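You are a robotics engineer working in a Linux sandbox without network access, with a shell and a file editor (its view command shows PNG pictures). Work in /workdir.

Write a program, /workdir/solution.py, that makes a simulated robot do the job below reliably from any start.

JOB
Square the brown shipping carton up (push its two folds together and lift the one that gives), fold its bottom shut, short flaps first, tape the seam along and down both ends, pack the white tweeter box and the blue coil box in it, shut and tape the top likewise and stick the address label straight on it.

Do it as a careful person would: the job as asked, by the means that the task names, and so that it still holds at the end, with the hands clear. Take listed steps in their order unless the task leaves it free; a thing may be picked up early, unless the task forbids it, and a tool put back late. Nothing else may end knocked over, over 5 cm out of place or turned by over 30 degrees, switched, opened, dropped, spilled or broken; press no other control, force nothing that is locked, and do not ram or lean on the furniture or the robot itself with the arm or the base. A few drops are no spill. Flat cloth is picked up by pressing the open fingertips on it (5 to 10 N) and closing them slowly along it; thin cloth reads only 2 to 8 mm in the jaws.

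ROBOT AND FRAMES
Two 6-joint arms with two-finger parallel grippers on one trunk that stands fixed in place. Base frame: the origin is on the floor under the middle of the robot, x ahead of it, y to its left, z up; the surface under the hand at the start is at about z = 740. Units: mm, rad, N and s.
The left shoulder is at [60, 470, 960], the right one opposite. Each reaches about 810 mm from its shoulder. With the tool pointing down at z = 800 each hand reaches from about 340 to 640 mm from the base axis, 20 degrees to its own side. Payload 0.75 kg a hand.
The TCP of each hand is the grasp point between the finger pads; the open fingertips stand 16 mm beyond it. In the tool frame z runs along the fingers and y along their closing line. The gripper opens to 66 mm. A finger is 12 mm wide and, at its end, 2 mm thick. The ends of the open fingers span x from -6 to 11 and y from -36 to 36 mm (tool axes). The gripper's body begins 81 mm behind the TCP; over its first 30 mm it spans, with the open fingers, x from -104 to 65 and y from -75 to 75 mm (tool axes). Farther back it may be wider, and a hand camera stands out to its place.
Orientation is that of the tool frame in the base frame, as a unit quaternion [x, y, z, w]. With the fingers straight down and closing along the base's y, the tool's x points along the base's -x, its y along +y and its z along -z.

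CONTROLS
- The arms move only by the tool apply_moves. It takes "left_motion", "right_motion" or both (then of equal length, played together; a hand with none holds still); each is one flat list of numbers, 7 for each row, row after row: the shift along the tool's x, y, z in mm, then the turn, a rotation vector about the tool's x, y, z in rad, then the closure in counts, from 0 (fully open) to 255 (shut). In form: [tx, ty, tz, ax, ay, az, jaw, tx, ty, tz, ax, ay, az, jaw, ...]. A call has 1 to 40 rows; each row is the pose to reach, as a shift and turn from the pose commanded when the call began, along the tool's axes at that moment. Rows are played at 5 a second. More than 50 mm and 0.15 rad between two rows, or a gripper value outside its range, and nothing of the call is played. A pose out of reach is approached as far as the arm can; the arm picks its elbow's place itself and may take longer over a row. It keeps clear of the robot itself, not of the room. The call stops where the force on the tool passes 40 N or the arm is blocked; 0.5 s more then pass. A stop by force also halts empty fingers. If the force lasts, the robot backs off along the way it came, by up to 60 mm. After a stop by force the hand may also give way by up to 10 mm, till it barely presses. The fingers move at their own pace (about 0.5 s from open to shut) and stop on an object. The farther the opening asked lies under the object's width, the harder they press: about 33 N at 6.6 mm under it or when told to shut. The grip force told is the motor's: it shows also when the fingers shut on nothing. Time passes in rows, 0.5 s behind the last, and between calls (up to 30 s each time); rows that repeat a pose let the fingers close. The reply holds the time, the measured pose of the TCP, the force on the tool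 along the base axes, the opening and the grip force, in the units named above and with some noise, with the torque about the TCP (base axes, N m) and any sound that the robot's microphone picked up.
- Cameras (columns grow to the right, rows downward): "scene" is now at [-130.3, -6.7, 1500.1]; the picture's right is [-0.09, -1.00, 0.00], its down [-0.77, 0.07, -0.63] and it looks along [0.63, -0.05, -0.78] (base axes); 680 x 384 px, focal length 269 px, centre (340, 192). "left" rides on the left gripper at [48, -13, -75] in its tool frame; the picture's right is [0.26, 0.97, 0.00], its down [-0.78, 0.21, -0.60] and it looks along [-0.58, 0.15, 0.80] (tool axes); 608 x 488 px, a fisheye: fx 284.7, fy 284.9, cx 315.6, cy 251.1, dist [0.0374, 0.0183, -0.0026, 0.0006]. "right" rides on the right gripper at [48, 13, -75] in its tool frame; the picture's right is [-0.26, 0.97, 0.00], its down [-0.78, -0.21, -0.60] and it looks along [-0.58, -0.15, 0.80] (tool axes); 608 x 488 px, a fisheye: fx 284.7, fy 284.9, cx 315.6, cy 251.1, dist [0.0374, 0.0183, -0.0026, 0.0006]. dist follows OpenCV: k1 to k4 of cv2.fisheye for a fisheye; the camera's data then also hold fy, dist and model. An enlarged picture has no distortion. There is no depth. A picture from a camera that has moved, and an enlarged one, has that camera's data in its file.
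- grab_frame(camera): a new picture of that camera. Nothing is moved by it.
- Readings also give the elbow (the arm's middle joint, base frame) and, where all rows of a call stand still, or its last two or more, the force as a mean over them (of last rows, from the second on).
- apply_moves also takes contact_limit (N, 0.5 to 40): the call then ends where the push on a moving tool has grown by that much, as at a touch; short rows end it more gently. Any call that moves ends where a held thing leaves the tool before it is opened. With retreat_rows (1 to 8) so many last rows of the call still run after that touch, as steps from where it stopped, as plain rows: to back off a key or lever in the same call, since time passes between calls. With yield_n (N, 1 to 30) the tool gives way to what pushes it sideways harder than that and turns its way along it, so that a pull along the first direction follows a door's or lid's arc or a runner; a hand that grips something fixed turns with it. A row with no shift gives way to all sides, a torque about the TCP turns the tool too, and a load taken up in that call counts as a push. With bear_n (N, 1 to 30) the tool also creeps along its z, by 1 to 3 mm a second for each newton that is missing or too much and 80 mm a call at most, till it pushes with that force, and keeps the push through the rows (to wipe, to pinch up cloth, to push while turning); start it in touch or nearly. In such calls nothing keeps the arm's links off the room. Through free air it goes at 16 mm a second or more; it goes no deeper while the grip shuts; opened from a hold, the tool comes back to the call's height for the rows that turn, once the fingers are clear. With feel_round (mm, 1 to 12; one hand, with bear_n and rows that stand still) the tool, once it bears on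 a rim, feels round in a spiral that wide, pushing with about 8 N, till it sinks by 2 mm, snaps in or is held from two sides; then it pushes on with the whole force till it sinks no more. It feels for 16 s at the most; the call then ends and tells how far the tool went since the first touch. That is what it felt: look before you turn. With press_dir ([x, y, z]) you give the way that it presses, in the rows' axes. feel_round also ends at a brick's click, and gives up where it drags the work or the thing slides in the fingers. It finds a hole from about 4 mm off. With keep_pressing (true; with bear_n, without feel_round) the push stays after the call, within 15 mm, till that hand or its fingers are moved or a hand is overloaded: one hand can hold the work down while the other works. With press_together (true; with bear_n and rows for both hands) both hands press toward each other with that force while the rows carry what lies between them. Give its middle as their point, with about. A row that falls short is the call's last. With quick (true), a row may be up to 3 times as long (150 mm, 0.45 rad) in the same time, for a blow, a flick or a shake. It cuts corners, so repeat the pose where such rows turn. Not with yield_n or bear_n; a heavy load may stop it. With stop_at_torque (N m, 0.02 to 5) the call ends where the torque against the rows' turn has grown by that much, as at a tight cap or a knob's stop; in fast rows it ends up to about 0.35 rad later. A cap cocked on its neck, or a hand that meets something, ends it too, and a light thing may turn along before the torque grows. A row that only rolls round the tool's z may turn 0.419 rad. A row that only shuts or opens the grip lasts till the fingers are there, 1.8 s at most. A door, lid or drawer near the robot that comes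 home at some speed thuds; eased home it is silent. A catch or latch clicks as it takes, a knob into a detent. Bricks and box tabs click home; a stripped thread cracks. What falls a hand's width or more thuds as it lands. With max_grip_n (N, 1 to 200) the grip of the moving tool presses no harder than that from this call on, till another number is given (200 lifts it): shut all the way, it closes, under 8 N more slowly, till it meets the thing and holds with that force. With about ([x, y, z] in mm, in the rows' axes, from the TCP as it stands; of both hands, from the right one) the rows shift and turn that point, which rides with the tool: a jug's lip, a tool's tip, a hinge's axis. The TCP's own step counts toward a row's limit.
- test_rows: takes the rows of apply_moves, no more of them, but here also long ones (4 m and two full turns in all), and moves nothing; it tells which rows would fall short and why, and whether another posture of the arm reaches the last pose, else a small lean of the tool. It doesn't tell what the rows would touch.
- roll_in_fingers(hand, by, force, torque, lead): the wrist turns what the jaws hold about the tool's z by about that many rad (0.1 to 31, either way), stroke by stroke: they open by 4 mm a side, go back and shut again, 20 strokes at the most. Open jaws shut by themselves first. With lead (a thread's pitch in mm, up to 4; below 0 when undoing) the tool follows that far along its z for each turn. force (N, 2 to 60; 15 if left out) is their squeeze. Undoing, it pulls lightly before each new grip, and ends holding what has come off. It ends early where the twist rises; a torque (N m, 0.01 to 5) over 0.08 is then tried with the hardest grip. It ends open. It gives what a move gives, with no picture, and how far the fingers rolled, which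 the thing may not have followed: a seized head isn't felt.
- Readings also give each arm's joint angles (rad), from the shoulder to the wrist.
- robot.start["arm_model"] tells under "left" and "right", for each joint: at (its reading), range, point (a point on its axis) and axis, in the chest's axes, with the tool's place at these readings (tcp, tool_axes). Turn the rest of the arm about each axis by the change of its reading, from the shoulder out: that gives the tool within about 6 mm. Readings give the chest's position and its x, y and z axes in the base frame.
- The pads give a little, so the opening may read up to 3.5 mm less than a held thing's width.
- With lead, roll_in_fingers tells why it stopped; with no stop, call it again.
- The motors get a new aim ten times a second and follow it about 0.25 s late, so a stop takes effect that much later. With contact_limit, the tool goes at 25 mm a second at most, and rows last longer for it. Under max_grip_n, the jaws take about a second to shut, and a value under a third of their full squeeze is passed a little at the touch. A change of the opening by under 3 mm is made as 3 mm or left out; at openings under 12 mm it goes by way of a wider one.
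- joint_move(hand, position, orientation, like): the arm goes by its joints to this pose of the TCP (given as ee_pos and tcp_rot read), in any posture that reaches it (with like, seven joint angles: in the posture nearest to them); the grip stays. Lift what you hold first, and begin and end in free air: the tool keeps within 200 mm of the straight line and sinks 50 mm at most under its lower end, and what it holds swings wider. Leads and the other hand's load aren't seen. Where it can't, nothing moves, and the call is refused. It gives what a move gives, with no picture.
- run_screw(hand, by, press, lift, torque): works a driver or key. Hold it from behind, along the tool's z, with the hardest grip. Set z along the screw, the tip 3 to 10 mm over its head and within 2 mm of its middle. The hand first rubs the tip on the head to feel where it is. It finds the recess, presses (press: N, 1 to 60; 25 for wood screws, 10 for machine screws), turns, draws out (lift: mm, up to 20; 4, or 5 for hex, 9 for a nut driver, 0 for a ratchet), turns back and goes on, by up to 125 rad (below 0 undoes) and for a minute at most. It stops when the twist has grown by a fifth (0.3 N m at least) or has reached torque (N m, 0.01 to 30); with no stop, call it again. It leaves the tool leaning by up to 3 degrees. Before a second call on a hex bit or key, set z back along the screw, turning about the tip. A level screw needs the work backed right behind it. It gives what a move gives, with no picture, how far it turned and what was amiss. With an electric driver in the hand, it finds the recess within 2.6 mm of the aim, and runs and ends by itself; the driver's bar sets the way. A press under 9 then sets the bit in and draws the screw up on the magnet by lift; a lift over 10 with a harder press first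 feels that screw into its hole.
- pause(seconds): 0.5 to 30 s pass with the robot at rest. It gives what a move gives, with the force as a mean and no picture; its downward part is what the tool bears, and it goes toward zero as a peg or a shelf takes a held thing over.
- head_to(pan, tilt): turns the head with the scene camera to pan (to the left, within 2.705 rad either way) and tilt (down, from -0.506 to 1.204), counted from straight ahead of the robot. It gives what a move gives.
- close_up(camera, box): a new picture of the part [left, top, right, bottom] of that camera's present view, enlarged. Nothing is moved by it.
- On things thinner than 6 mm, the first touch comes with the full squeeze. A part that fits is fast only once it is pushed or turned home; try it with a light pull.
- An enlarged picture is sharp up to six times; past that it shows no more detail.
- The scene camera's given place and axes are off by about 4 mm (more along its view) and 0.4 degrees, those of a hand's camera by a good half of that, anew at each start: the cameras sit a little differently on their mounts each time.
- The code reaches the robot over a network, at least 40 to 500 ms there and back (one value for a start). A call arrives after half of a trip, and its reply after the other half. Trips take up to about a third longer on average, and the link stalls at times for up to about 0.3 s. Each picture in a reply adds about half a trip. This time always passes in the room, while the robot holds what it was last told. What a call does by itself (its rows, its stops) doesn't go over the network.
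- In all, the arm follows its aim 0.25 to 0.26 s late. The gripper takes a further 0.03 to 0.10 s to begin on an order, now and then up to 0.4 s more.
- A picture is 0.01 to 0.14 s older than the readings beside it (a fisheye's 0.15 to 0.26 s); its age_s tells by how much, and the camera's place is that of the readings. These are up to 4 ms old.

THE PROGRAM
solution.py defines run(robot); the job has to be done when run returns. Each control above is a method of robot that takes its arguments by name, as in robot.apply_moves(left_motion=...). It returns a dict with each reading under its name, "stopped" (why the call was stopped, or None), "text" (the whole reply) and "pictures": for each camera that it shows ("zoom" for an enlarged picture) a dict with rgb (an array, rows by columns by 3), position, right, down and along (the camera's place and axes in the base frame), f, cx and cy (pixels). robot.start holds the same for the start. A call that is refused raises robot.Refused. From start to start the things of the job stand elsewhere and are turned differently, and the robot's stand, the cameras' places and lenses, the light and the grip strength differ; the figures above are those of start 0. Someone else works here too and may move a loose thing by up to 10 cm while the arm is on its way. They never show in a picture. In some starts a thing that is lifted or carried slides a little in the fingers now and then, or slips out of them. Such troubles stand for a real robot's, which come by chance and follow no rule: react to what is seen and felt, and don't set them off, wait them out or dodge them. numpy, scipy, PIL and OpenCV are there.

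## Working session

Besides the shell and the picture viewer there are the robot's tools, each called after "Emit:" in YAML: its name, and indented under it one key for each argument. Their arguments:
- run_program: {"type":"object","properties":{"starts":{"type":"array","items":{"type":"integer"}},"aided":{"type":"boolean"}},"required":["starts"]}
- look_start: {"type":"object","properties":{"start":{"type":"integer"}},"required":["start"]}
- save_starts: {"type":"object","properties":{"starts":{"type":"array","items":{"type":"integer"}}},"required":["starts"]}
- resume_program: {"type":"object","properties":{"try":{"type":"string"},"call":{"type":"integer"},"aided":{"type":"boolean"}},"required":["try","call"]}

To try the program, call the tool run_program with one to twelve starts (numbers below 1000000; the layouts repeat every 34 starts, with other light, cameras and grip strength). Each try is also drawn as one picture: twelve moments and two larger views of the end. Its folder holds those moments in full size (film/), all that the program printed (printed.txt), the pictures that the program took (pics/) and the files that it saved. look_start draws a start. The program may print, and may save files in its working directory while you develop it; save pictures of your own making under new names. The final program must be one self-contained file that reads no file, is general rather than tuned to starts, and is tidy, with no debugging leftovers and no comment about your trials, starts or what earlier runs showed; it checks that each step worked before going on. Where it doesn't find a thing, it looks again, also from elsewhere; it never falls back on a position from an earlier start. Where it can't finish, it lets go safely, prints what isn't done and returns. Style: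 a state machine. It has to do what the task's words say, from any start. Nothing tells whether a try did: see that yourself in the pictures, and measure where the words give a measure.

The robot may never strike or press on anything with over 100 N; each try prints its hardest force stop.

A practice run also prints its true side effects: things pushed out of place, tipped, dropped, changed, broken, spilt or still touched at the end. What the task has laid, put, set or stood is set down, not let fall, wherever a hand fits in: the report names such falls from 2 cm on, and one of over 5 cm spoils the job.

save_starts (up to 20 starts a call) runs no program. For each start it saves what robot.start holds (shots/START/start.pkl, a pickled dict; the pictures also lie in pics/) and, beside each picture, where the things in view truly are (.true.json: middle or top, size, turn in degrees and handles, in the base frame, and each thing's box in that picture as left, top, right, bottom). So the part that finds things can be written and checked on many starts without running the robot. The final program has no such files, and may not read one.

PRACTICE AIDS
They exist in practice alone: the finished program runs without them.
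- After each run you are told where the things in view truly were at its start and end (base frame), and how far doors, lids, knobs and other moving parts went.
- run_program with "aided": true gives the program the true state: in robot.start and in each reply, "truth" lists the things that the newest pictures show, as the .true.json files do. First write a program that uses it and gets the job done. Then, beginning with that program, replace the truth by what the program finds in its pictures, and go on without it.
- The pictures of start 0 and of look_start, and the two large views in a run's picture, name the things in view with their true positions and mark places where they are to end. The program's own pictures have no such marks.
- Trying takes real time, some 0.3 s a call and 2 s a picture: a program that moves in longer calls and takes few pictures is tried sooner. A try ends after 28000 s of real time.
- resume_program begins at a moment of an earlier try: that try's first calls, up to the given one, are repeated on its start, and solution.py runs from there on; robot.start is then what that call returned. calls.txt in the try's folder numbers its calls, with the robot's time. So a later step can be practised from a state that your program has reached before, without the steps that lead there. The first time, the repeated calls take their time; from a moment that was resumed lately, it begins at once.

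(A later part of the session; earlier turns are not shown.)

```bash
cd /workdir; cat src/h_job.py
```

```text
# ---------------------------------------------------------------- the job

STEPS = SQUARE, BOTTOM, PACK, TOP, STICK, TIDY = ('square the carton', 'shut the bottom', 'pack the boxes', 'shut the top',
                                                  'stick the label on straight', 'put the tray back')
TRIES = 4
# States that go on from another state's hold begin anew with that one.
FALLBACK = {'overbend': 'push_open', 'take_gun': 'hold_flaps', 'tape': 'hold_flaps', 'check_tape': 'hold_flaps'}


class Job:
    """The state machine. Each state does one step, checks it and returns the next state; after trouble the hands
    let go and the state begins anew, with a fresh look."""

    def __init__(self, robot):
        self.rig = Rig(robot)
        self.scene = Scene(self.rig)
        self.planner = Planner(self.scene)
        self.things, self.arms = self.scene.things, self.rig.arms
        self.on_flaps = True            # the carton stands on its top flaps while its bottom is shut
        self.halves = 0                 # how many halves of the seam are taped
        self.packed = []
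        self.tray_home = self.gun_home = self.held_gun = self.pinch = None
        self.done = set()

    def run(self, state):
        failures = collections.Counter()
        while state:
            step = state.__name__, self.on_flaps, self.halves, len(self.packed)
            try:
                state = state()
            except Trouble as trouble:
                failures[step] += 1
                print(f'{state.__name__}: {trouble}')
                self.let_go()
                state = getattr(self, FALLBACK.get(state.__name__, state.__name__))
                if failures[step] == TRIES:
                    break
        with contextlib.suppress(Trouble):
            self.scene.park(*HANDS)
        left = [step for step in STEPS if step not in self.done]
        print(f'Not done: {", ".join(left)}.' if left else 'The job is done.')

    def let_go(self):
        """Lays the tape gun down if it is held; opens the fingers a little and draws the hands back."""
        if self.held_gun:
            with contextlib.suppress(Trouble):
                self.rig.shift(RIGHT, Z * 40 - Y * 40)
            with contextlib.suppress(Trouble):
                self.lay_gun_down()
        self.scene.free_hands = HANDS
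        things = [TABLE_TOP, *self.scene.solids()]
        near = {hand: arm.pose._replace(gap=min(arm.gap + 12, OPEN)) for hand, arm in self.arms.items()
                if clearance(hull(arm.pose), things) < 40}
        for back in (0, 1) if near else ():
            with contextlib.suppress(Trouble):
                self.rig.move({hand: [shifted(pose, back * (Z * 20 - pose.axes[:, 2] * 40))] for hand, pose in near.items()},
                              max_grip_n=200)

    # ------------------------------------------------------------ what several states need

    @property
    def carton(self):
        return self.things[CARTON].values

    def expect_lying(self, values):
        self.things[CARTON] = Thing(functools.partial(lying_carton, shut=not self.on_flaps), values, [10])

    def expect_standing(self, values, flaps):
        model = functools.partial(standing_carton, on_flaps=self.on_flaps)
        self.things[CARTON] = Thing(model, [*values[:3], 90, *flaps], [3] + [8] * 4)

    def reach_for(self, name, planner):
        def plan_for(values):
            rating, plan = planner(values)
            check(rating > -1, f'the {name} is out of reach')
            return plan

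        return self.scene.reach_for(name, plan_for)

    def slide_tray(self, goal):
        """The left hand slides the tray, with what is in it, to the goal."""
        start = self.things[PARTS_TRAY].values
        if norm((goal - start)[:2]) < 12:
            return
        plan = self.reach_for(PARTS_TRAY, lambda values: self.planner.sliding(values, vec(*goal[:2], values[2])))
        self.rig.move(part(plan, 1, 2))
        self.rig.settle(LEFT)
        self.rig.move(part(plan, 2, 3), step=6)
        check(2 < self.rig.grip(LEFT, 0, 12) < 9, "the tray's rim was missed")
        self.rig.move(part(plan, 3, 4), step=8)
        self.rig.grip(LEFT, 17)
        self.rig.move(part(plan, 4))
        for name in (PARTS_TRAY, *(name for name in BOXES if name in self.things)):
            self.things[name].values = self.things[name].values + at(goal - start, 0)
        self.scene.park(LEFT)
        check(norm((self.scene.locate(PARTS_TRAY).values - goal)[:2]) < 15, 'the tray did not come along')
        for name in BOXES:
            if name in self.things:
                self.scene.glance(name, SCENE, reach=30)

    def squeeze(self, plan):
        """Closes in on the carton from the plan's second poses; gives the rest of the plan, pressing as firmly."""
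        self.rig.move(part(plan, 1, 2))
        self.rig.settle(*HANDS)
        way = unit(plan[LEFT][2].place - plan[LEFT][1].place)
        gone = self.rig.advance({LEFT: way, RIGHT: -way}, 30, lag=7, step=2.5)
        check(gone, 'the fingertips do not meet the carton')
        tips = {hand: np.array([pose.place + pose.axes @ TIP for pose in poses]) for hand, poses in plan.items()}
        ways = [unit(right - left) * (gone - 14) for left, right in zip(tips[LEFT], tips[RIGHT])]
        return {hand: [shifted(pose, way * side) for pose, way in zip(plan[hand], ways)][3:]
                for hand, side in ((LEFT, 1), (RIGHT, -1))}

    def bring(self, room_at, spots, what):
        """Unless there is room where the carton stands, slides and turns it, stroke by stroke, to a spot with room."""
        carrying, goal = functools.partial(self.planner.carrying, on_flaps=self.on_flaps), None
        for _ in range(8):
            if room_at(self.scene.locate(CARTON).values[:3]) > 3:
                return
            if goal is None:
                if self.planner.free(body(WORK_SPOTS[0]), CARTON, FEEDER) < 12:
                    self.slide_tray(self.planner.tray_away(self.scene.locate(PARTS_TRAY).values))
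                goal = choose(spots, lambda spot: least(rating(spot) for rating in (self.planner.stands, room_at)), what)
            end = self.planner.stroke(self.carton[:3], goal, TURNING_SPOTS, body, carrying)
            plan = self.squeeze(self.reach_for(CARTON, lambda values: carrying(values[:3], end)))
            self.rig.move(part(plan, 0, -1), step=8, angle=0.07)
            self.things[CARTON].values[:3] = end
            self.rig.move(part(plan, -1), step=20)
        raise Trouble('the carton does not come to its spot')

    def bring_to_work(self):
        self.bring(functools.partial(self.planner.work_room, on_flaps=self.on_flaps), WORK_SPOTS, 'fold and tape the carton')

    def press_flaps(self, hand, distance, lag):
        """Presses down till the fingertips stall; the long flaps are shut if that is at the height of the walls."""
        self.rig.advance({hand: -Z}, distance, lag)
        height = self.arms[hand].tip[2] - wall_middle(self.on_flaps) - LONG_HINGE
        check(-8 < height < 10, 'the long flaps do not lie shut')

    # ------------------------------------------------------------ states: squaring up

    def survey(self):
        for hand in HANDS:
            self.rig.take_over(hand)
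        self.things.clear()
        self.scene.park(*HANDS)
        self.rig.turn_head(-0.35, 0.85)
        self.scene.survey()
        self.scene.calibrate()
        self.tray_home = self.scene.locate(PARTS_TRAY).values.copy()
        return self.make_room

    def make_room(self):
        self.slide_tray(self.planner.tray_away(self.scene.locate(PARTS_TRAY).values))
        return self.lay_out

    def lay_out(self):
        """Slides the flat carton to where both hands reach its folds."""
        for _ in range(6):
            if self.planner.flat_room(self.scene.locate(CARTON).values) > 3:
                return self.push_open
            end = self.planner.stroke(self.carton, self.planner.flat_spot(self.carton), FLAT_SPOTS, flat_carton, self.planner.dragging)
            plan = self.reach_for(CARTON, lambda values: self.planner.dragging(values, end))
            self.rig.move(part(plan, 1, 2))
            depths = {hand: self.rig.advance({hand: -Z}, 30, lag=3 + 4 * (hand == LEFT)) for hand in plan}
            check(all(depths.values()), 'the fingertips do not meet the carton')
            plan = offset(plan, {hand: Z * (10 - depth) for hand, depth in depths.items()})
            self.rig.move(part(plan, 2, -1), step=8)
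            self.things[CARTON].values = end
            self.rig.move(part(plan, -1), step=20)
        raise Trouble('the flat carton does not come to its spot')

    def push_open(self):
        """Pushes the folds together, and lifts the right one till the carton stands square."""
        plan = self.reach_for(CARTON, self.planner.squaring)
        frame, left, right = Frame(opened(self.carton, 0)), self.arms[LEFT], self.arms[RIGHT]
        self.rig.move(part(plan, 1, 2))
        self.rig.settle(*HANDS)
        for hand in HANDS:
            check(self.rig.advance({hand: -Z}, 21, lag=2.5), 'the fingertips do not find the table')
        self.rig.shift(RIGHT, Z * (right.lag[2] + 7))
        self.rig.settle(RIGHT)
        self.rig.shift(RIGHT, -frame.u * 12)
        check(self.rig.advance({RIGHT: -frame.u}, 48, lag=14, stall=0.3), 'the folds were missed')
        self.rig.move({RIGHT: [shifted(right.aim, Z * 24), shifted(right.aim, Z * 27 - frame.u * 7)]}, step=4)
        fold = (left.aim.place + left.aim.axes @ TIP - frame.middle) @ frame.u
        self.expect_lying([*frame(fold + LENGTH / 2 + 2)[:2], frame.yaw, 86])
        frame = Frame(self.carton)
        self.rig.move({RIGHT: [on_arc(frame, shear, push) for shear, push in
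                               ((20, 22), (28, 16), (36, 12), (45, 9), (55, 7), (65, 5), (76, 4), (86, 3))]}, step=10)
        check(self.scene.glance(CARTON, SCENE, reach=30) and self.carton[3] > 70, 'the carton has not risen')
        return self.overbend

    def overbend(self):
        """Bends the creases well past square, and holds them there, so that they spring back to square."""
        frame = Frame(self.carton)
        gone = self.rig.advance({RIGHT: -Z}, 30, lag=3.5)
        check(gone, 'the finger does not meet the carton')
        start = self.arms[RIGHT].aim.place - on_arc(frame, self.carton[3], 0).place
        self.rig.shift(LEFT, Z * 8 - frame.u * 10)
        self.scene.park(LEFT)
        self.rig.move({RIGHT: [shifted(on_arc(frame, shear, 0), start) for shear in (*range(90, 131, 5), 132)]}, step=10)
        self.rig.wait(90)
        self.rig.move({RIGHT: [on_arc(frame, shear, 3) for shear in (128, 120, 110, 100, 95)] + [on_arc(frame, 90, -5, 70)]}, step=10)
        self.things[CARTON].values[3] = 90
        check(abs(self.scene.locate(CARTON).values[3] - 90) < 6, 'the carton is not square')
        self.done.add(SQUARE)
        return self.stand_up

    def stand_up(self):
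        """Takes the lying carton by its upper long flap, and stands it with that end up."""
        goal = self.planner.work_spot(True) if self.on_flaps else self.planner.pack_spot()
        plan = self.reach_for(CARTON, lambda values: self.planner.raising(values, goal, self.on_flaps))
        self.rig.move(part(plan, 1, 2))
        self.rig.settle(RIGHT)
        self.rig.move(part(plan, 2, 3))
        self.rig.move(part(plan, 3, 4), step=5, rest=5, max_grip_n=200)
        check(0.8 < self.arms[RIGHT].gap < 12, 'the flap was missed')
        self.rig.move(part(plan, 4, 7), step=10, angle=0.07)
        self.rig.advance({RIGHT: -Z}, 70, step=4)
        self.expect_standing(goal, [0] * 4)
        self.rig.grip(RIGHT, 30)
        self.rig.shift(RIGHT, Z * 75)
        self.scene.park(RIGHT)
        return self.fold_short if self.on_flaps else self.pack

    # ------------------------------------------------------------ states: shutting an end

    def fold_short(self):
        self.bring_to_work()
        plan = self.reach_for(CARTON, lambda values: self.planner.short_flaps(values, self.on_flaps))
        self.rig.move(part(plan, 1, 2), max_grip_n=200)
        self.rig.settle(*HANDS)
        self.rig.move(part(plan, 2, -5), step=8)
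        for k in (-5, -4, -3):
            with contextlib.suppress(Stopped):
                self.rig.move(part(plan, k, k + 1), rest=4)
        self.rig.move(part(plan, -3), step=15)
        self.things[CARTON].values[4:6] = 90
        return self.fold_long

    def fold_long(self):
        plan = self.reach_for(CARTON, lambda values: self.planner.long_flaps(values, self.on_flaps))
        self.rig.move(part(plan, 1, 2))
        self.rig.settle(*HANDS)
        self.rig.move(part(plan, 2), step=6)
        for hand in HANDS:
            self.press_flaps(hand, 30, 2.5)
        self.carton[6:8] = 90
        self.scene.glance(CARTON, SCENE, reach=30)
        left, frame = self.arms[LEFT], Frame(self.carton)
        self.rig.shift(RIGHT, frame.u * 70)
        self.rig.move({LEFT: [shifted(hold_pose(self.carton, self.on_flaps, 12, along, -24 + gap / 2, gap), -left.lag)
                              for along, gap in ((-60, 0), (-66, 16), (-72, 32), (-78, 48))]}, step=4)
        self.rig.advance({LEFT: -Z}, 36)
        self.rig.shift(RIGHT, Z * 90 + frame.u * 30)
        self.press_flaps(LEFT, 30, 1.5)
        return self.take_gun

    def hold_flaps(self):
        """Brings the half of the seam that is not taped to the right, and holds the flaps down with the left hand."""
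        self.bring_to_work()
        self.scene.park(RIGHT)
        plan = self.reach_for(CARTON, lambda values: (0, {LEFT: [hold_pose(values, self.on_flaps, up) for up in (70, 15)]}))
        self.rig.move(part(plan, 1))
        self.press_flaps(LEFT, 51, 9)
        return self.take_gun

    def take_gun(self):
        self.scene.free_hands = [RIGHT]
        plan = self.reach_for(TAPE_GUN, self.planner.arming)
        check(self.scene.glance(CARTON, SCENE, reach=30), 'the carton is not where it was held')
        self.rig.move(part(plan, 1, 2))
        check(15 < self.rig.grip(RIGHT, 0) < 30, "the tape gun's handle was missed")
        found, self.held_gun = self.things.pop(TAPE_GUN).values, IN_LINE
        if self.gun_home is None or apart(found, self.gun_home) > 30:
            self.gun_home = found
        self.rig.move(part(plan, 2), step=15, angle=0.08, rest=4)
        return self.tape

    def lay_gun_down(self):
        poses = gun_plan(self.gun_home)[RIGHT]
        self.rig.move({RIGHT: [*poses[:1:-1], poses[1]._replace(gap=0)]}, step=15, angle=0.08)
        self.rig.grip(RIGHT, OPEN)
        self.things[TAPE_GUN], self.held_gun = Thing(lying_gun, self.gun_home), None
        self.rig.move({RIGHT: poses[:1]})

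    def tape(self):
        """Tapes from the middle of the seam to its right end, and down that end."""
        for first, last in ((0, 2), (2, 3), (3, 7), (7, 8), (8, 12)):
            check(self.arms[RIGHT].gap > 15, 'the tape gun is not in the hand')
            self.held_gun = self.scene.measure(RIGHT, self.held_gun, gun)
            self.rig.move(roller_plan(self.carton, self.on_flaps, self.held_gun, ROLLER_WAY[first:last]), step=8, angle=0.06, rest=4)
        self.lay_gun_down()
        return self.check_tape

    def check_tape(self):
        self.rig.move({LEFT: [hold_pose(self.carton, self.on_flaps, 70)]})
        self.scene.free_hands = HANDS
        frame = Frame(self.scene.locate(CARTON).values)
        top = wall_middle(self.on_flaps) - TABLE + LONG_HINGE
        self.scene.travel(RIGHT, view_pose(self.carton, self.on_flaps), rest=6)
        picture = self.rig.look(RIGHT)
        check(taped(picture, [frame(along, 0, top) for along in range(0, 101, 10)], frame.v), 'the seam is not taped')
        check(taped(picture, [frame(LENGTH / 2 + CARD, 0, top - down) for down in range(15, 41, 5)], frame.v),
              'the tape does not run down the end')
        self.halves += 1
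        if self.halves == 1:
            self.carton[2] -= 180
            return self.hold_flaps
        self.halves = 0
        self.done.add(BOTTOM if self.on_flaps else TOP)
        return self.lay_over if self.on_flaps else self.take_label

    def lay_over(self):
        self.bring(lambda carton: self.planner.lying_spot(carton)[0] * 2, WORK_SPOTS, 'lay the carton over')
        lying = self.planner.lying_spot(self.carton[:3])[1]
        plan = self.squeeze(self.reach_for(CARTON, lambda values: self.planner.tipping(values, lying)))
        self.rig.move(plan, step=8, angle=0.06)
        self.on_flaps = False
        self.expect_lying(lying)
        self.scene.park(*HANDS)
        return self.stand_up

    # ------------------------------------------------------------ states: packing and labelling

    def pack(self):
        name = [name for name in BOXES if name not in self.packed][0]
        floor = TABLE + 4 + sum(BOXES[other][2] for other in self.packed)
        self.scene.locate(CARTON)
        self.slide_tray(self.planner.tray_near(self.scene.locate(PARTS_TRAY).values, self.carton))
        plan = self.reach_for(name, lambda values: self.planner.packing(name, values, self.carton, floor))
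        self.rig.settle(RIGHT)
        self.rig.move(part(plan, 1, 2), step=6)
        check(abs(self.rig.grip(RIGHT, 0, 10) - BOXES[name][0]) < 5, f'the {name} box was missed')
        self.rig.move(part(plan, 2, 6), step=15)
        self.rig.move(part(plan, 6), step=3)
        self.rig.grip(RIGHT, OPEN)
        self.rig.move({RIGHT: [plan[RIGHT][4]._replace(gap=OPEN)]})
        self.packed.append(name)
        del self.things[name]
        if len(self.packed) < len(BOXES):
            return self.pack
        self.done.add(PACK)
        return self.fold_short

    def take_label(self):
        self.scene.park(*HANDS)
        self.things[CARTON] = Thing(shut_carton, self.carton[:4], [3])
        pinches = self.planner.pinches(self.scene.locate(FEEDER).values)
        self.bring(lambda carton: self.planner.labelling(carton, pinches)[0], LABEL_SPOTS, 'stick the label on')
        self.pinch = self.planner.labelling(self.carton, pinches)[1]
        plan = self.reach_for(FEEDER, lambda values: self.planner.peeling(values, *self.pinch))
        self.rig.move(part(plan, 1, 2))
        self.rig.settle(LEFT)
        self.rig.move(part(plan, 2, 3), step=4)
        self.rig.grip(LEFT, 0)
        self.rig.move(part(plan, 4), step=5)
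        return self.lay_label

    def lay_label(self):
        """The left hand lays the label down as the cameras guide it; the right one holds it while the left lets go."""
        held, roll = pinched(*self.pinch), self.pinch[1]
        spot = label_spot(self.carton)
        self.scene.travel(LEFT, lay_plan(spot, held, roll)[LEFT][0])
        self.scene.travel(RIGHT, view_pose(spot, False))
        check(self.scene.glance(CARTON, SCENE, RIGHT), 'the carton is not in its place')
        spot = label_spot(self.carton)
        for _ in range(2):
            self.rig.settle(LEFT)
            held = self.scene.measure(LEFT, held, label)
            plan = lay_plan(spot, held, roll)
            self.rig.move(part(plan, 0, 1), rest=4)
        self.rig.move(part(plan, 1, 6), step=4)
        self.scene.travel(RIGHT, dab_pose(spot, 20, 70))
        self.dab(spot, 20)
        self.rig.move(part(plan, 6), step=4)
        self.scene.park(LEFT)
        self.rig.shift(RIGHT, Z * 50)
        self.things[STUCK_LABEL] = Thing(stuck_label, spot)
        return self.press_label

    def press_label(self):
        self.scene.park(RIGHT)
        check(self.scene.glance(STUCK_LABEL, SCENE, reach=40), 'the label is not on the carton')
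        spot = self.things[STUCK_LABEL].values
        self.scene.travel(RIGHT, dab_pose(spot, 48, 50))
        for along in (48, -15, -48):
            self.dab(spot, along)
            self.rig.shift(RIGHT, Z * 30)
        self.scene.park(RIGHT)
        self.scene.locate(CARTON)
        check(self.scene.glance(STUCK_LABEL, SCENE, reach=40), 'the label is not on the carton')
        if abs(self.things[STUCK_LABEL].yaw - self.carton[2]) < 5:
            self.done.add(STICK)
        return self.tidy_up

    def dab(self, spot, along):
        self.rig.move({RIGHT: [dab_pose(spot, along, 25), dab_pose(spot, along, 8)]})
        self.rig.advance({RIGHT: -Z}, 24, lag=3)

    def tidy_up(self):
        self.scene.park(RIGHT)
        self.slide_tray(self.tray_home)
        self.done.add(TIDY)


def run(robot):
    job = Job(robot)
    job.run(job.survey)
```

```bash
cd /workdir; cat src/f_plans.py src/g_planner.py
```

```text
# ---------------------------------------------------------------- plans
# A plan gives each hand its poses, the first of them in free air. A carton's u points to the right.

def part(plan, first, last=None):
    return {hand: poses[first:last] for hand, poses in plan.items()}


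def offset(plan, shifts):
    return {hand: [shifted(pose, shifts.get(hand, 0)) for pose in poses] for hand, poses in plan.items()}


def rim_plan(start, goal, tilt, roll):
    """The left hand takes the tray by its left rim and slides it to the goal."""
    side = 90 * round((90 - start[2]) / 90)

    def grip(values, up, gap):
        out = heading(values[2] + side) * (TRAY[side % 180 // 90] / 2 - 4)
        return put(at(values, TABLE + up) + out, tool(values[2] + side + 180, tilt, roll), gap)

    return {LEFT: [grip(start, 90, 17), grip(start, 25, 17), grip(start, 7, 17), grip(goal, 7, 0), grip(goal, 90, 17)]}


def drag_plan(start, goal, tilt, roll):
    """Shut fingertips press on the flat carton and slide it: the right ones, and to turn it the left ones too."""
    path = [Frame(start + (goal - start) * share) for share in np.linspace(0, 1, 7)]
    points = {RIGHT: vec(0, 0)}
    if abs(goal[2] - start[2]) > 5:
        near = min((vec(*point) for point in itertools.product((-160, -80, 0, 80, 160), (-95, 0, 95)) if any(point)),
                   key=lambda point: max(norm(frame(*point) - SHOULDER[LEFT]) + 5 * max(250 - frame(*point)[0], 0) for frame in path))
        points = {LEFT: near, RIGHT: near - unit(near) * 180}
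    stations = [(path[0], 90), (path[0], 22), *((frame, 12) for frame in path), (path[-1], 90)]
    return {hand: [put(frame(*point, up), tool(-60, tilt, roll) if hand == LEFT else tool(70, 25, roll), 0)
                   for frame, up in stations] for hand, point in points.items()}


def opened(flat, shear):
    """The values of the lying tube that the flat carton opens into."""
    return vec(*Frame(flat)(-75)[:2], flat[2], shear)


def fold_pad(frame, along, up):
    """The open right hand, with the edge of its outer pad at this point of the lying carton's midline."""
    return put(frame(along, 0, up), turn(frame.v, 14) @ tool(frame.yaw + 90), OPEN, vec(0, -33, 16))


def on_arc(frame, shear, push, up=0.0):
    """The pad at the rising fold, pushing toward the other one."""
    return fold_pad(frame, LENGTH / 2 + 2 + WIDTH * cos(shear) - push, 3 + WIDTH * sin(shear) + up)


def square_plan(flat, swing, tilt):
    """The left fingertips come down behind the left fold, and the right pad beside the right one, to raise it."""
    frame = Frame(opened(flat, 0))
    axes = flush(frame.yaw + swing, tilt, frame.u)
    return {LEFT: [put(frame(-LENGTH / 2 - back, 0, up), axes, 0) for back, up in ((25, 90), (9, 9), (7, 0), (7, 0))],
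            RIGHT: [fold_pad(frame, 270, 90), fold_pad(frame, 270, 9), on_arc(frame, 60, 5), on_arc(frame, 132, 3)]}


def raise_plan(lying, goal, on_flaps, tilt):
    """The right hand takes the lying tube by its upper long flap, turns that end up, and stands it at the goal."""
    start, end = Frame(lying), Frame(goal)

    def pinch(across, up, gap):
        return put(start(WIDTH * cos(lying[3]) / 2, across, WIDTH + 3 + up), tool(start.yaw + 90, tilt, -90), gap)

    def hang(up, lean):
        return put(end(0, WIDTH / 2, wall_middle(on_flaps) - TABLE + 88 + up), tool(end.yaw + 90, lean, -90), 0)

    held = pinch(-92, 22, 0)
    lifted = shifted(held, Z * (hang(75, 0).place[2] - held.place[2]) * 0.75)
    return {RIGHT: [pinch(-135, 70, OPEN), pinch(-143, 0, OPEN), pinch(-88, 0, OPEN), held,
                    between(lifted, hang(75, -8), 0.3), hang(75, -8), hang(40, -5), hang(0, -5), hang(90, 0)]}


def short_flap_plan(carton, on_flaps, tilt):
    """Each hand's inner finger folds a short flap in; then the fingers close over flap and wall to crease it."""
    frame, hinge = Frame(carton), wall_middle(on_flaps) - TABLE + SHORT_HINGE
    stations = [(-25, 120, OPEN), (-16, 56, OPEN)]
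    stations += [(54 * sin(a) - 2 * cos(a), 54 * cos(a) + 2 * sin(a), OPEN) for a in (*range(0, 121, 15), 130)]
    stations += [(26, -36, 30), (16, -36, 20), (42, -30, OPEN), (50, 10, OPEN), (45, 110, OPEN)]
    plan = {}
    for hand, side, lean in ((LEFT, -1, tilt), (RIGHT, 1, 12)):
        axes = turn(frame.u, 12) @ tool(frame.yaw + 90 + 90 * side, lean, 90 * side)
        inner = -np.sign(axes[:, 1] @ frame.u) * side
        plan[hand] = [put(frame(side * (LENGTH / 2 - inward), 15, hinge + up), axes, gap, TIP + Y * inner * gap / 2)
                      for inward, up, gap in stations]
    return plan


def hold_pose(carton, on_flaps, up, along=-78.0, across=0.0, gap=48):
    """The left hand over the long flaps."""
    frame = Frame(carton)
    return put(frame(along, across, wall_middle(on_flaps) - TABLE + LONG_HINGE + up), tool(frame.yaw, 40, 180), gap)


def long_flap_plan(carton, on_flaps):
    """The left hand folds the near long flap and the right hand the far one, opposite each other."""
    frame, hinge = Frame(carton), wall_middle(on_flaps) - TABLE + LONG_HINGE
    stations = [(106, 115), (106, 58), (84, 58), (62, 56), (42, 50), (28, 34), (22, 15), (24, 0)]
    return {LEFT: [hold_pose(carton, on_flaps, up, -48, -across, 0) for across, up in stations],
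            RIGHT: [put(frame(-62, across, hinge + up), tool(frame.yaw + 180, 30, 180), 0) for across, up in stations]}


def carry_plan(start, goal, up, lean, swing, roll):
    """Both hands' shut tips squeeze the standing carton and slide it from start to goal. The tools lean off their
    walls, and swing by so much at most toward an easy azimuth."""
    side = 90 * round((-72 - (start[2] + goal[2]) / 2) / 90)
    stations = [(start, 195, 24), (start, up, 14)]
    stations += [(start + (goal - start) * gone, up, 0) for gone in np.linspace(0, 1, 7)]
    stations += [(goal, up, 16), (goal, 195, 24)]
    plan = {LEFT: [], RIGHT: []}
    for values, height, gap in stations:
        for hand, inward, easy in ((LEFT, values[2] + side, -75), (RIGHT, values[2] + side + 180, 120)):
            point = at(values, TABLE + height) - heading(inward) * ((WIDTH if side % 180 else LENGTH) / 2 + CARD + gap)
            swung = np.clip(wrap(easy - inward), -swing, swing)
            axes = flush(inward + swung, np.degrees(np.arcsin(sin(lean) / cos(swung))), heading(inward))
            plan[hand].append(put(point, axes @ turn(Z, roll), 0))
    return plan


def tip_plan(carton, lying, lean, first, roll):
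    """Both hands squeeze the short walls near the robot, and lay the carton over on its far wall. The tools turn
    along about its length, from the angle `first`."""
    start, end = Frame(carton), Frame(lying)
    top = wall_middle(True) - TABLE

    def pair(angle, gap, up):
        share = angle / 90
        foot = start(0, WIDTH / 2 + 1) * (1 - share) + end(0, -top) * share
        frame = Frame([*foot[:2], start.yaw + (end.yaw - start.yaw) * share])
        across, height = -137 * cos(angle) + (top + 6) * sin(angle), 137 * sin(angle) + (top + 6) * cos(angle)
        return {hand: put(frame(side * (LENGTH / 2 + CARD + gap), across, height + up),
                          turn(frame.u, first - min(angle, 60)) @ tool(frame.yaw + 90 + 90 * side, lean, roll), 0)
                for hand, side in ((LEFT, -1), (RIGHT, 1))}

    poses = [pair(0, 24, 70), pair(0, 14, 0), pair(0, 0, 0), *(pair(a, 0, 9) for a in (5, 15, 30, 45, 60, 75)),
             pair(90, 0, -3), pair(90, 16, -3), pair(90, 24, 60)]
    return {hand: [both[hand] for both in poses] for hand in HANDS}


def gun_plan(values):
    """The right hand takes the gun by its handle, and raises it about its roller till it hangs in line."""
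    frame = Frame(values)
    arc = [Pose(frame(245 - 245 * cos(rise) + 26 * sin(rise), 0, 245 * sin(rise) + 26 * cos(rise)), tool(frame.yaw, tilt), 0)
           for rise, tilt in ((0, 0), (15, 0), (30, 5), (40, 20), (48, 43), (62, 28))]
    return {RIGHT: [shifted(arc[0], Z * 90, OPEN), shifted(arc[0], 0, OPEN), *arc[1:], shifted(arc[-1], Z * 40),
                    Pose(vec(430, -560, 1130), tool(frame.yaw, 10), 0)]}


def roller_plan(carton, on_flaps, held, stations):
    """The right hand with the gun; each station: the roller's place along the seam and over the top, the gun's lean."""
    frame, poses = Frame(carton), []
    for along, up, lean in stations:
        x = -Z * cos(lean) - frame.u * sin(lean)
        axes = np.stack([x, np.cross(frame.v, x), frame.v], 1) @ held.axes.T
        poses.append(put(frame(along, 0, wall_middle(on_flaps) - TABLE + LONG_HINGE + 1.5 + up), axes, 0, held.place))
    return {RIGHT: poses}


def pack_plan(name, values, carton, floor, tilt, side):
    """The right hand takes a box across its width, and sets it down in the middle of the carton."""
    frame, grip = Frame(carton), BOXES[name][2] - 20
    take, leave = tool(values[2] + side, tilt), tool(frame.yaw + 90, tilt)
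    over = wall_middle(False) + LONG_HINGE + FLAP + grip + 32
    away = at(values, TABLE) - frame.middle
    beside = frame.middle + unit(away) * min(norm(away), 220)
    return {RIGHT: [*(put(at(values, TRAY_FLOOR + grip + up), take, gap) for up, gap in ((75, OPEN), (0, OPEN), (60, 0))),
                    put(at(beside, over), take, 0),
                    *(put(at(frame(0, 20), z), leave, 0) for z in (over, floor + grip + 20, floor + grip - 3))]}


def peel_plan(values, swing, roll, tilt):
    """The left hand pinches the label's free end and lifts it off the feeder."""
    frame = Frame(values)
    stations = [(-20, 90, 30), (-24, 12, 30), (0, 0, 30), (0, 0, 0), (-5, 20, 0), (-10, 60, 0), (-30, 140, 0)]
    return {LEFT: [put(frame(along - 43, 0, FEEDER_TOP - TABLE + up), tool(frame.yaw + swing, tilt, roll), gap)
                   for along, up, gap in stations]}


def pinched(swing, roll):
    """The label's middle and axes in the tool's axes, as that pinch takes it."""
    axes = turn(Y, -swing * roll / 90) @ np.stack([Z, X, Y], 1)
    return Pose(TIP + axes[:, 0] * 43, axes)


def label_spot(carton):
    return vec(*Frame(carton)(0, -22)[:2], carton[2])


def lay_plan(spot, held, roll):
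    """The left hand lays the label down straight, from its far end on, lets go and draws back."""
    frame, top = Frame(spot), wall_middle(False) - TABLE + LONG_HINGE + 2
    axes = tool(frame.yaw, 49, roll) @ turn(Y, np.degrees(np.arctan(held.axes[2, 1] / held.axes[0, 1])))
    stations = [(-15, 100, 0), (-15, 75, 0), (-27, 50, 0), (-37, 30, 0), (-41, 15, 0), (-43, 7, 0),
                (-43, 9, 10), (-52, 10, 10), (-65, 12, 10), (-80, 25, 10), (-90, 70, 10)]
    pinched = TIP + X * (held.place - held.axes[:, 0] * 43)[0]
    return {LEFT: [put(frame(along, 0, top + up), axes, gap, pinched) for along, up, gap in stations]}


def view_pose(carton, on_flaps):
    """The right hand's camera looks along the carton's top, and at its right end."""
    frame = Frame(carton)
    return put(frame(215, 0, wall_middle(on_flaps) - TABLE + LONG_HINGE + 75), tool(frame.yaw + 180, 5), OPEN)


def dab_pose(spot, along, up):
    """The half open right fingertips over the label."""
    frame = Frame(spot)
    return put(frame(along, 0, wall_middle(False) - TABLE + LONG_HINGE + 2 + up), tool(frame.yaw + 180, 25, 180), 46)


# ---------------------------------------------------------------- choosing spots and postures

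IN_LINE = Pose(vec(4, -37, 242), np.stack([Z, Y, -X], 1))     # the roller and the gun's axes, in the tool's axes
ROLLER_WAY = [(80, 60, 35), (-20, 45, 25), (-20, 30, 22), (-20, -3, 22), (112, -3, 22), (120, 25, 45), (145, 0, 80),
              (138, -13, 80), (110, -13, 80), (110, -38, 80), (150, -38, 70), (235, -10, 35)]


def grid(*ranges):
    return [vec(*values) for values in itertools.product(*ranges)]


def nearest(spots, values):
    return sorted(spots, key=lambda spot: apart(spot, values))


FLAT_SPOTS = grid(range(330, 480, 20), range(-400, -230, 30), [0])
WORK_SPOTS = nearest(grid(range(312, 400, 12), range(-220, -130, 10), (-85, -92, -99)), vec(345, -185, -92))
LABEL_SPOTS = nearest(grid(range(330, 380, 15), (-160, -180, -200), (-100, -90, -80, -70)), WORK_SPOTS[0])
TURNING_SPOTS = grid((335, 360, 385), (-190, -220, -250), [0])


def body(carton):
    """The standing carton as one solid."""
    return placed(carton, TABLE, [((0, 0, 90), block(LENGTH + 2 * CARD, WIDTH + 2 * CARD, 180), None)])


class Planner:
    """Chooses where the work is done and how the hands are held. Ratings count degrees, or steps of 2 mm."""

    def __init__(self, scene):
        self.scene = scene

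    def spare(self, plan, *but):
        """The least room along a plan: for the joints, and between the hands and all but the named things."""
        points = np.vstack([hull(pose) for poses in plan.values() for pose in filled(poses)])
        return min(ease(plan), clearance(points, self.scene.obstacles(*but)) / 2)

    def free(self, solids, *but):
        """The room between these solids and the robot, or all but the named things."""
        others, points = self.scene.obstacles(*but), skeleton(solids)
        return min(clearance(points, [*others, ROBOT_BODY]), clearance(skeleton(others), solids)) / 2

    def suit(self, planner, options, *but):
        """The plan in which each hand has the option that suits it; with its rating."""
        plans = [planner(*option) for option in options]
        rated = {hand: best((plan[hand] for plan in plans), lambda poses: self.spare({hand: poses}, *but)) for hand in plans[0]}
        return min(rating for rating, _ in rated.values()), {hand: poses for hand, (_, poses) in rated.items()}

    def sliding(self, start, goal):
        options = itertools.product((15, 22), (90, -90))
        return self.suit(functools.partial(rim_plan, start, goal), options, PARTS_TRAY, *BOXES)

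    def dragging(self, start, goal):
        return self.suit(functools.partial(drag_plan, start, goal), itertools.product((33, 42), (90, -90)), CARTON)

    def squaring(self, flat):
        return self.suit(functools.partial(square_plan, flat), itertools.product((0, 20, 35), (35, 41)), CARTON)

    def raising(self, lying, goal, on_flaps):
        return self.suit(functools.partial(raise_plan, lying, goal, on_flaps), [(50,), (42,)], CARTON)

    def short_flaps(self, carton, on_flaps):
        return self.suit(functools.partial(short_flap_plan, carton, on_flaps), [(28,), (35,)], CARTON)

    def long_flaps(self, carton, on_flaps):
        return self.suit(functools.partial(long_flap_plan, carton, on_flaps), [()], CARTON)

    def carrying(self, start, goal, on_flaps):
        options = itertools.product((33, 44), (0, 30), (0, 180))
        return self.suit(functools.partial(carry_plan, start, goal, 120 if on_flaps else 85), options, CARTON)

    def tipping(self, carton, lying):
        options = itertools.product((33, 38), (45, 30, 15, 5), (90, -90))
        return self.suit(functools.partial(tip_plan, carton, lying), options, CARTON)

    def arming(self, values):
        return self.suit(functools.partial(gun_plan, values), [()], TAPE_GUN)

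    def packing(self, name, values, carton, floor):
        options = itertools.product((20, 15), (90, -90))
        return self.suit(functools.partial(pack_plan, name, values, carton, floor), options, CARTON, PARTS_TRAY, *BOXES)

    def peeling(self, values, swing, roll):
        return self.suit(functools.partial(peel_plan, values, swing, roll), [(55,), (47,), (40,)], FEEDER)

    def stands(self, carton):
        """The room for the standing carton; it may overhang the table a little."""
        return min(self.free(body(carton), CARTON), (carton[0] - self.scene.front - 35) / 2)

    def tray_room(self, start, goal):
        def ratings():
            extent = skeleton(tray(goal))
            yield min(self.scene.left + 45 - extent[:, 1].max(), extent[:, 0].min() - self.scene.front + 45) / 2
            for share in (1, 0.66, 0.33):
                yield self.free(tray(start + (goal - start) * share), PARTS_TRAY, *BOXES) * 2
            yield self.sliding(start, goal)[0]

        return least(ratings())

    def tray_away(self, start):
        """The spot farthest to the left that the tray can be slid to."""
        far = 15 - skeleton(tray(start))[:, 1].min()
        spots = [start + vec(x, y, 0) for y in np.arange(far, 20, -12) for x in (0, -20)]
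        rating, spot = best(spots, lambda goal: self.tray_room(start, goal), 6)
        return spot if rating > 0 else start

    def flat_room(self, flat):
        """The room to square the flat carton at this spot, and to take it up from there."""
        def ratings():
            yield (flat[0] - self.scene.front - 70) / 2
            yield self.free(flat_carton(flat), CARTON)
            yield self.free(lying_carton(opened(flat, 134)), CARTON)
            yield max(ease(part(raise_plan(opened(flat, 90), flat, True, tilt), 0, 4)) for tilt in (50, 42))
            yield self.squaring(flat)[0]

        return least(ratings())

    def flat_spot(self, flat):
        spots = grid(range(330, 480, 20), range(-420, -280, 20), (-110, -100, -90, -80, -70))
        return choose(nearest(spots, flat), self.flat_room, 'square the carton')

    def work_room(self, carton, on_flaps):
        """The room to fold and tape the carton at this spot."""
        def ratings():
            yield 30 - abs(carton[2] + 90)
            yield self.stands(carton)
            yield self.long_flaps(carton, on_flaps)[0]
            yield self.short_flaps(carton, on_flaps)[0]
            for pivot in (turn(Y, -2), turn(Y, 8)):
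                yield ease(roller_plan(carton, on_flaps, Pose(pivot @ IN_LINE.place, pivot @ IN_LINE.axes), ROLLER_WAY))

        return least(ratings())

    def work_spot(self, on_flaps):
        return choose(WORK_SPOTS, lambda spot: self.work_room(spot, on_flaps), 'fold and tape the carton')

    def stroke(self, start, goal, spots, model, planner):
        """Where the carton's next move ends: at the goal, else turned as far as can be, at a spot to go on from."""
        def ratings(begin, end):
            yield (end[0] - self.scene.front - 35) / 2
            for share in (1, 0.75, 0.5, 0.25):
                yield self.free(model(begin + (end - begin) * share), CARTON) * 2 + leeway
            yield planner(begin, end)[0]

        def rating(end):
            rated = least(ratings(start, end))
            if rated < 0 or end is goal:
                return rated + 2 * (rated > 0)
            onward = goal if abs(goal[2] - end[2]) < 1 else end + Z * np.clip(goal[2] - end[2], -30, 30)
            return min(rated, least(ratings(end - Z * way * 3, onward)))

        turning, leeway = abs(goal[2] - start[2]), max(0, 6 - self.free(model(start), CARTON) * 2)
        way = np.sign(goal[2] - start[2])
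        ends = [at(spot, start[2] + way * angle) for angle in (*np.arange(min(turning, 100), 0, -10), 0) for spot in nearest(spots, goal)]
        return choose([goal] * int(turning < 95) + [end for end in ends if apart(end, start) > 20], rating, 'move the carton', 3)

    def lying_spot(self, carton):
        """Where the carton is laid over, to be taken up by its other end; with that spot's rating."""
        def ratings(lying):
            yield (lying[0] - self.scene.front - 105) / 2
            yield self.free(lying_carton(lying, True), CARTON)
            yield ease(part(raise_plan(lying, carton, False, 50), 0, 4))
            yield self.tipping(carton, lying)[0]

        spots = nearest(grid(range(340, 460, 20), range(-240, -150, 20), (-90, -100)), carton + X * 60)
        return best((np.r_[spot, 90] for spot in spots[:25]), lambda spot: least(ratings(spot)), 4)

    def labelling(self, carton, pinches):
        """The pinch with room to lay the label on the carton, even if it turns a little in the fingers; with its rating."""
        return best(pinches, lambda pinch: least(ease(lay_plan(label_spot(carton), pinched(pinch[0] + slip, pinch[1]), pinch[1]))
                                                 for slip in (-4, 4)) + 3, 4)

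    def pinches(self, feeder):
        """The straightest ways, as swing and roll, to take the label."""
        pinches = itertools.product((0, -10, 10, -20, -30), (90, -90))
        return list(itertools.islice((pinch for pinch in pinches if self.peeling(feeder, *pinch)[0] > 3), 3))

    def pack_spot(self):
        return vec(max(345, self.scene.front + 60), -290, -90)

    def tray_near(self, start, carton):
        """The nearest spot for the tray at which the right hand can take the boxes that are left."""
        def ratings(goal):
            for name in set(BOXES) & set(self.scene.things):
                rating, plan = self.packing(name, self.scene.things[name].values + goal - start, carton, TABLE)
                yield min(rating, clearance(np.vstack([hull(pose) for pose in filled(plan[RIGHT][:4])]), body(carton)) / 2)
            if goal is not start:
                yield self.tray_room(start, goal)

        spots = nearest([start + vec(x, y, 0) for y in range(-240, 100, 15) for x in (0, -20, -40)], start)
        return choose([start, *spots], lambda goal: least(ratings(goal)) + 3 * (goal is start), 'take the boxes', 5)
```

```bash
cd /workdir; cat src/d_rig.py src/c_things.py
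```

```text
# ---------------------------------------------------------------- the robot

SCENE = 'scene'
SHOULDER_LIFT = np.eye(6)[1]


class Stopped(Trouble):
    """The robot ended a move early."""


def corrected(picture, errors):
    """The picture with its camera's true place. Errors: six joint offsets, then the mount's shift and turn."""
    read = true = Pose(np.zeros(3), np.eye(3))
    if picture['camera'] in HANDS:
        read, true = (forward(picture['camera'], picture['joints'] + offsets) for offsets in (0, errors[:6]))
    place, axes = picture['given']
    right, down, along = (true.axes @ matrix(errors[9:]) @ read.axes.T @ axes).T
    return {**picture, 'position': true.place + true.axes @ (read.axes.T @ (place - read.place) + errors[6:9]),
            'right': right, 'down': down, 'along': along}


class Arm:
    """One arm: the pose wanted (aim), the pose sent for it, and where the hand has got to."""

    def __init__(self, hand, reply):
        self.hand, self.errors = hand, np.zeros(12)
        self.play = vec((0.12, 1.1, 0.38, 0.1, 0.2, 0.18), (0, -0.5, -0.1, 0, -0.1, 0))     # friction and sag
        self.read(reply)
        self.restart(OPEN)

    def read(self, reply):
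        self.joints = np.delete(reply[self.hand + '_joint angles'], 2)
        self.gap = reply[self.hand + '_finger_gap']
        self.reading = vec(*reply[self.hand + '_ee_pos']), vec(*reply[self.hand + '_tcp_rot'])

    def restart(self, gap):
        """After a stop the robot counts its rows from where the hand is."""
        self.aim, self.sent = self.pose._replace(gap=gap), forward(self.hand, self.joints)
        self.slack, self.trim = np.zeros(6), np.zeros((2, 6))

    def recalibrate(self, errors):
        self.aim = forward(self.hand, inverse(self.hand, self.aim) + (errors - self.errors)[:6])._replace(gap=self.aim.gap)
        self.errors = errors

    @property
    def pose(self):
        return forward(self.hand, self.joints + self.errors[:6])

    @property
    def tip(self):
        return self.pose.place + self.pose.axes @ TIP

    @property
    def lag(self):
        return self.pose.place - self.aim.place

    def command(self, pose):
        """Takes a new aim, and gives the pose to send for it: one that leads by the joints' friction and sag."""
        q = inverse(self.hand, pose)
        travel = np.degrees(q - inverse(self.hand, self.aim))
        self.aim, self.slack = pose, np.clip(self.slack + np.clip(travel / 0.12, -1.2, 1.2), -1, 1)
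        far = (norm(wrist(self.hand, pose)[:2]) - 450) / 100
        friction, sag = self.play + self.trim + np.outer((0.2, -0.3), SHOULDER_LIFT) * far
        lead = np.radians(self.slack * friction + sag)
        return forward(self.hand, q + lead - self.errors[:6])._replace(gap=pose.gap)

    def shortfall(self):
        """The friction and the sag that would explain what the hand, at rest in free air, misses its aim by."""
        miss = np.clip(np.degrees(inverse(self.hand, self.aim) - self.joints - self.errors[:6]), -1, 1)
        return vec(self.slack, np.ones(6)) * miss * (np.abs(self.slack) > 0.9), miss


class Rig:
    """The robot's controls, in the base frame and calibrated."""

    def __init__(self, robot):
        self.robot = robot
        self.arms = {hand: Arm(hand, robot.start) for hand in HANDS}
        self.head_errors, self.view = np.zeros(12), None

    def call(self, control, **arguments):
        try:
            reply = getattr(self.robot, control)(**arguments)
        except self.robot.Refused as refusal:
            raise Trouble(f'{control} was refused: {refusal}') from None
        if 'left_joint angles' in reply:
            for arm in self.arms.values():
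                arm.read(reply)
        return reply

    def take_over(self, hand):
        """A small move by the joints makes the robot count its rows from where the hand is."""
        place, rotation = self.arms[hand].reading
        place = place + Z * 10 + unit(at(SHOULDER[hand] - place, 0)) * 30
        self.call('joint_move', hand=hand, position=place.tolist(), orientation=rotation.tolist())
        self.arms[hand].restart(self.arms[hand].aim.gap)

    def wait(self, seconds):
        for part in np.diff(np.linspace(0, seconds, int(np.ceil(seconds / 30)) + 1)):
            self.call('pause', seconds=float(part))

    def move(self, plan, step=12.0, angle=0.1, rest=2, **options):
        """Takes each hand of the plan through its poses, in time with the other, and rests there for some rows."""
        aims = {hand: [self.arms[hand].aim] for hand in plan}
        for goals in zip(*plan.values()):
            n = max(steps(aims[hand][-1], goal, step, angle) for hand, goal in zip(plan, goals))
            for path, goal in zip(aims.values(), goals):
                start = path[-1]
                goal = goal._replace(gap=start.gap) if goal.gap is None else goal
                path += [between(start, goal, k / n) for k in range(1, n + 1)]
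        for hand, path in aims.items():
            limit = min(room(hand, path[0]), 0) - 3
            check(all(room(hand, pose) > limit for pose in path[1:]), f'the {hand} hand cannot follow its path')
        rows = {hand: [self.arms[hand].sent] for hand in plan}
        for poses in list(zip(*aims.values()))[1:]:
            goals = [self.arms[hand].command(pose) for hand, pose in zip(plan, poses)]
            n = max(steps(path[-1], goal, 48, 0.145) for path, goal in zip(rows.values(), goals))
            for path, goal in zip(rows.values(), goals):
                path += [between(path[-1], goal, k / n) for k in range(1, n + 1)]
        rows = {hand: path[1:] + path[-1:] * rest for hand, path in rows.items()}
        for first in range(0, len(rows[hand]), 40):
            self.send({hand: path[first:first + 40] for hand, path in rows.items()}, options)

    def send(self, rows, options):
        motions = {}
        for hand, path in rows.items():
            place, axes, _ = self.arms[hand].sent
            motions[hand + '_motion'] = [float(x) for pose in path for x in (
                *(axes.T @ (pose.place - place)), *rotvec(axes.T @ pose.axes), round(255 * (1 - pose.gap / OPEN)))]
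        reply = self.call('apply_moves', **motions, **options)
        stop = reply['stopped'] or ('out of reach' in reply['text'] and 'a row was out of reach')
        for hand, path in rows.items():
            self.arms[hand].sent = path[-1]
        if stop:
            for hand, arm in self.arms.items():
                arm.restart(rows[hand][-1].gap if hand in rows else arm.aim.gap)
            raise Stopped(stop)

    def shift(self, hand, by, gap=None, **options):
        self.move({hand: [shifted(self.arms[hand].aim, by, gap)]}, **options)

    def grip(self, hand, gap, force=200):
        """Opens or shuts the fingers, and gives the opening that they have come to."""
        self.shift(hand, 0, gap, rest=7, max_grip_n=force)
        return self.arms[hand].gap

    def settle(self, *hands):
        for _ in range(3):
            off = [self.arms[hand] for hand in hands if norm(self.arms[hand].lag) > 1.5]
            if not off:
                break
            for arm in off:
                change, miss = arm.shortfall()
                arm.trim += 0.4 * change
                arm.slack = np.where(np.abs(miss) > 0.12, np.sign(miss), arm.slack)
            self.move({arm.hand: [arm.aim] for arm in off})

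    def advance(self, ways, distance, lag=4.0, step=3.0, stall=0.6):
        """Moves hands along their ways till they stall and fall behind by `lag`; gives how far, or None. A hand
        stalls when it misses that share of a step."""
        def behind():
            return -sum(self.arms[hand].lag @ way for hand, way in ways.items())

        free = behind() + 3
        for gone in np.arange(step, distance + step, step):
            before = behind()
            self.move({hand: [shifted(self.arms[hand].aim, way * step)] for hand, way in ways.items()}, rest=1)
            if behind() - before < stall * step * len(ways):
                free = behind()
            if behind() - free > lag:
                return gone
        return None

    def turn_head(self, pan, tilt):
        self.call('head_to', pan=pan, tilt=tilt)
        self.view = self.look(SCENE)

    def look(self, camera, points=None):
        """A calibrated picture; the scene camera zooms in on the points."""
        if points is None or camera != SCENE:
            picture = self.call('grab_frame', camera=camera)['pictures'][camera]
        else:
            pixels, size = project(self.view, points), vec(*self.view['rgb'].shape[1::-1])
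            half = size / 2 * np.clip((np.ptp(pixels, axis=0) + 24) / size, 1 / 5, 1).max()
            middle = np.clip((pixels.min(0) + pixels.max(0)) / 2, half, size - half)
            box = [int(round(x)) for x in (*(middle - half), *(middle + half))]
            picture = self.call('close_up', camera=camera, box=box)['pictures']['zoom']
        axes = np.stack([picture['right'], picture['down'], picture['along']], 1)
        picture = {**picture, 'camera': camera, 'given': (vec(*picture['position']), axes), 'maps': {}}
        if camera == SCENE:
            return corrected(picture, self.head_errors)
        return corrected({**picture, 'joints': self.arms[camera].joints}, self.arms[camera].errors)


# ---------------------------------------------------------------- the things of the job
# Each model turns [x, y, yaw, ...] into solids.

LENGTH, WIDTH, WALL, FLAP, CARD = 220.0, 150.0, 101.0, 74.0, 3.5
LONG_HINGE, SHORT_HINGE = 52.0, 48.0            # from the middle of the walls
FLAT_LENGTH, FLAT_WIDTH = 370.0, 252.5
BOXES = {'white': (56.0, 75.0, 48.0), 'blue': (50.0, 85.0, 40.0)}
TRAY, TRAY_FLOOR = (190.0, 140.0, 13.0), TABLE + 5
LABEL, FEEDER_TOP = (115.0, 76.5), TABLE + 75
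HANDLE = vec(-234.5, 33.5, 0)                   # in the gun's axes: from the roller, x along the handle
GUN_MIDDLE = TABLE + 29


def placed(values, z, parts):
    axes = turn(Z, values[2])
    return [Solid(at(values, z) + axes @ vec(*offset), axes, shape, colour) for offset, shape, colour in parts]


def flat_carton(values):
    """About its middle; the yaw points from the short top panel to the long one."""
    return placed(values, TABLE, [((-75, 0, 1.75), block(218, FLAT_WIDTH, CARD), 'card'),
                                  ((75, 0, 10.5), block(219, FLAT_WIDTH, CARD), 'card'),
                                  ((0.5, 0, 5.5), block(FLAT_LENGTH - 1, 245, 5), 'card')])


def tube(middle, axes, shear, upper, lower):
    """The opened carton: x runs along the long walls, z along the tube. The flaps at its two ends are folded
    inward by the angles in `upper` and `lower`, in the order -x, +x, -y, +y."""
    across = heading(shear)
    solids = []
    for k, (offset, along, length, hinge) in enumerate([
            (-X * LENGTH / 2, -across, WIDTH, SHORT_HINGE), (X * LENGTH / 2, across, WIDTH, SHORT_HINGE),
            (-across * WIDTH / 2, X, LENGTH, LONG_HINGE), (across * WIDTH / 2, -X, LENGTH, LONG_HINGE)]):
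        out = np.cross(along, Z)
        wall = np.stack([along, -out, Z], 1)
        solids.append(Solid(middle + axes @ (offset + out * CARD / 2), axes @ wall, block(length + 3, CARD, WALL), 'card'))
        for end, angle in ((1, upper[k]), (-1, lower[k])):
            flap = wall @ turn(X, -end * angle)
            place = offset + Z * end * hinge + flap @ vec(0, -CARD / 2, end * FLAP / 2)
            solids.append(Solid(middle + axes @ place, axes @ flap, block(length - 4, CARD, FLAP), 'card'))
    return solids


def lying_carton(values, shut=False):
    """About the long wall that it lies on: [x, y, yaw, shear]. Its far end may be shut."""
    middle = Frame(values)(WIDTH / 2 * cos(values[3]), 0, CARD + WIDTH / 2 * sin(values[3]))
    return tube(middle, turn(Z, values[2]) @ turn(X, 90), values[3], [0] * 4, [90 * shut] * 4)


def wall_middle(on_flaps):
    return TABLE + LONG_HINGE + (FLAP if on_flaps else 0.3)


def standing_carton(values, on_flaps):
    """On its top flaps or on its shut bottom: [x, y, yaw, shear, four upper flap angles]."""
    return tube(at(values, wall_middle(on_flaps)), turn(Z, values[2]), values[3], values[4:8], [90 * (not on_flaps)] * 4)


def shut_carton(values):
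    return standing_carton([*values, 90, 90, 90, 90], False)


def tray(values):
    rim = tuple((x * (TRAY[0] / 2 - 13) + 13 * cos(a + b), y * (TRAY[1] / 2 - 13) + 13 * sin(a + b))
                for a, x, y in ((0, 1, 1), (90, -1, 1), (180, -1, -1), (270, 1, -1)) for b in (0, 45, 90))
    return placed(values, TABLE, [((0, 0, 8), prism(rim, 5), 'orange')])


def box(name, values, floor=TRAY_FLOOR):
    width, length, height = BOXES[name]
    top = (0, block(width, length, 1)) if name == 'white' else (12.3, block(43, 45, 1))
    return placed(values, floor, [((0, 0, height / 2 - 0.5), block(width, length, height - 1), name),
                                  ((0, top[0], height - 0.5), top[1], 'bright')])


def feeder(values):
    """About the label's middle; the yaw points from the label's free end into the feeder."""
    return placed(values, TABLE, [((30, 0, 36), block(108, 118, 72), 'dark'), ((0, 0, 75), block(*LABEL, 0.5), 'bright')])


def label(middle, axes):
    return [Solid(middle, axes, block(*LABEL, 0.5), 'white')]


def stuck_label(values):
    return label(at(values, wall_middle(False) + LONG_HINGE + CARD), turn(Z, values[2]))


def gun(roller, axes):
    """The tape gun about its roller; z points to the side that is up as it lies."""
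    plate = prism(((8, -5), (6, 12), (-95, 62), (-172, 62), (-172, 0), (-80, -14)), 3)
    parts = [((-105.5, 59, 1.5), drum(53.7, 47), 'orange'), (HANDLE + X * 3, block(124, 21, 31), 'red'),
             ((0, 0, -27.5), plate, None), ((0, 0, 0), drum(12, 52), None)]
    return [Solid(roller + axes @ vec(*offset), axes, shape, colour) for offset, shape, colour in parts]


def lying_gun(values):
    """About the middle of its handle."""
    axes = turn(Z, values[2])
    return gun(at(values, GUN_MIDDLE) - axes @ HANDLE, axes)
```

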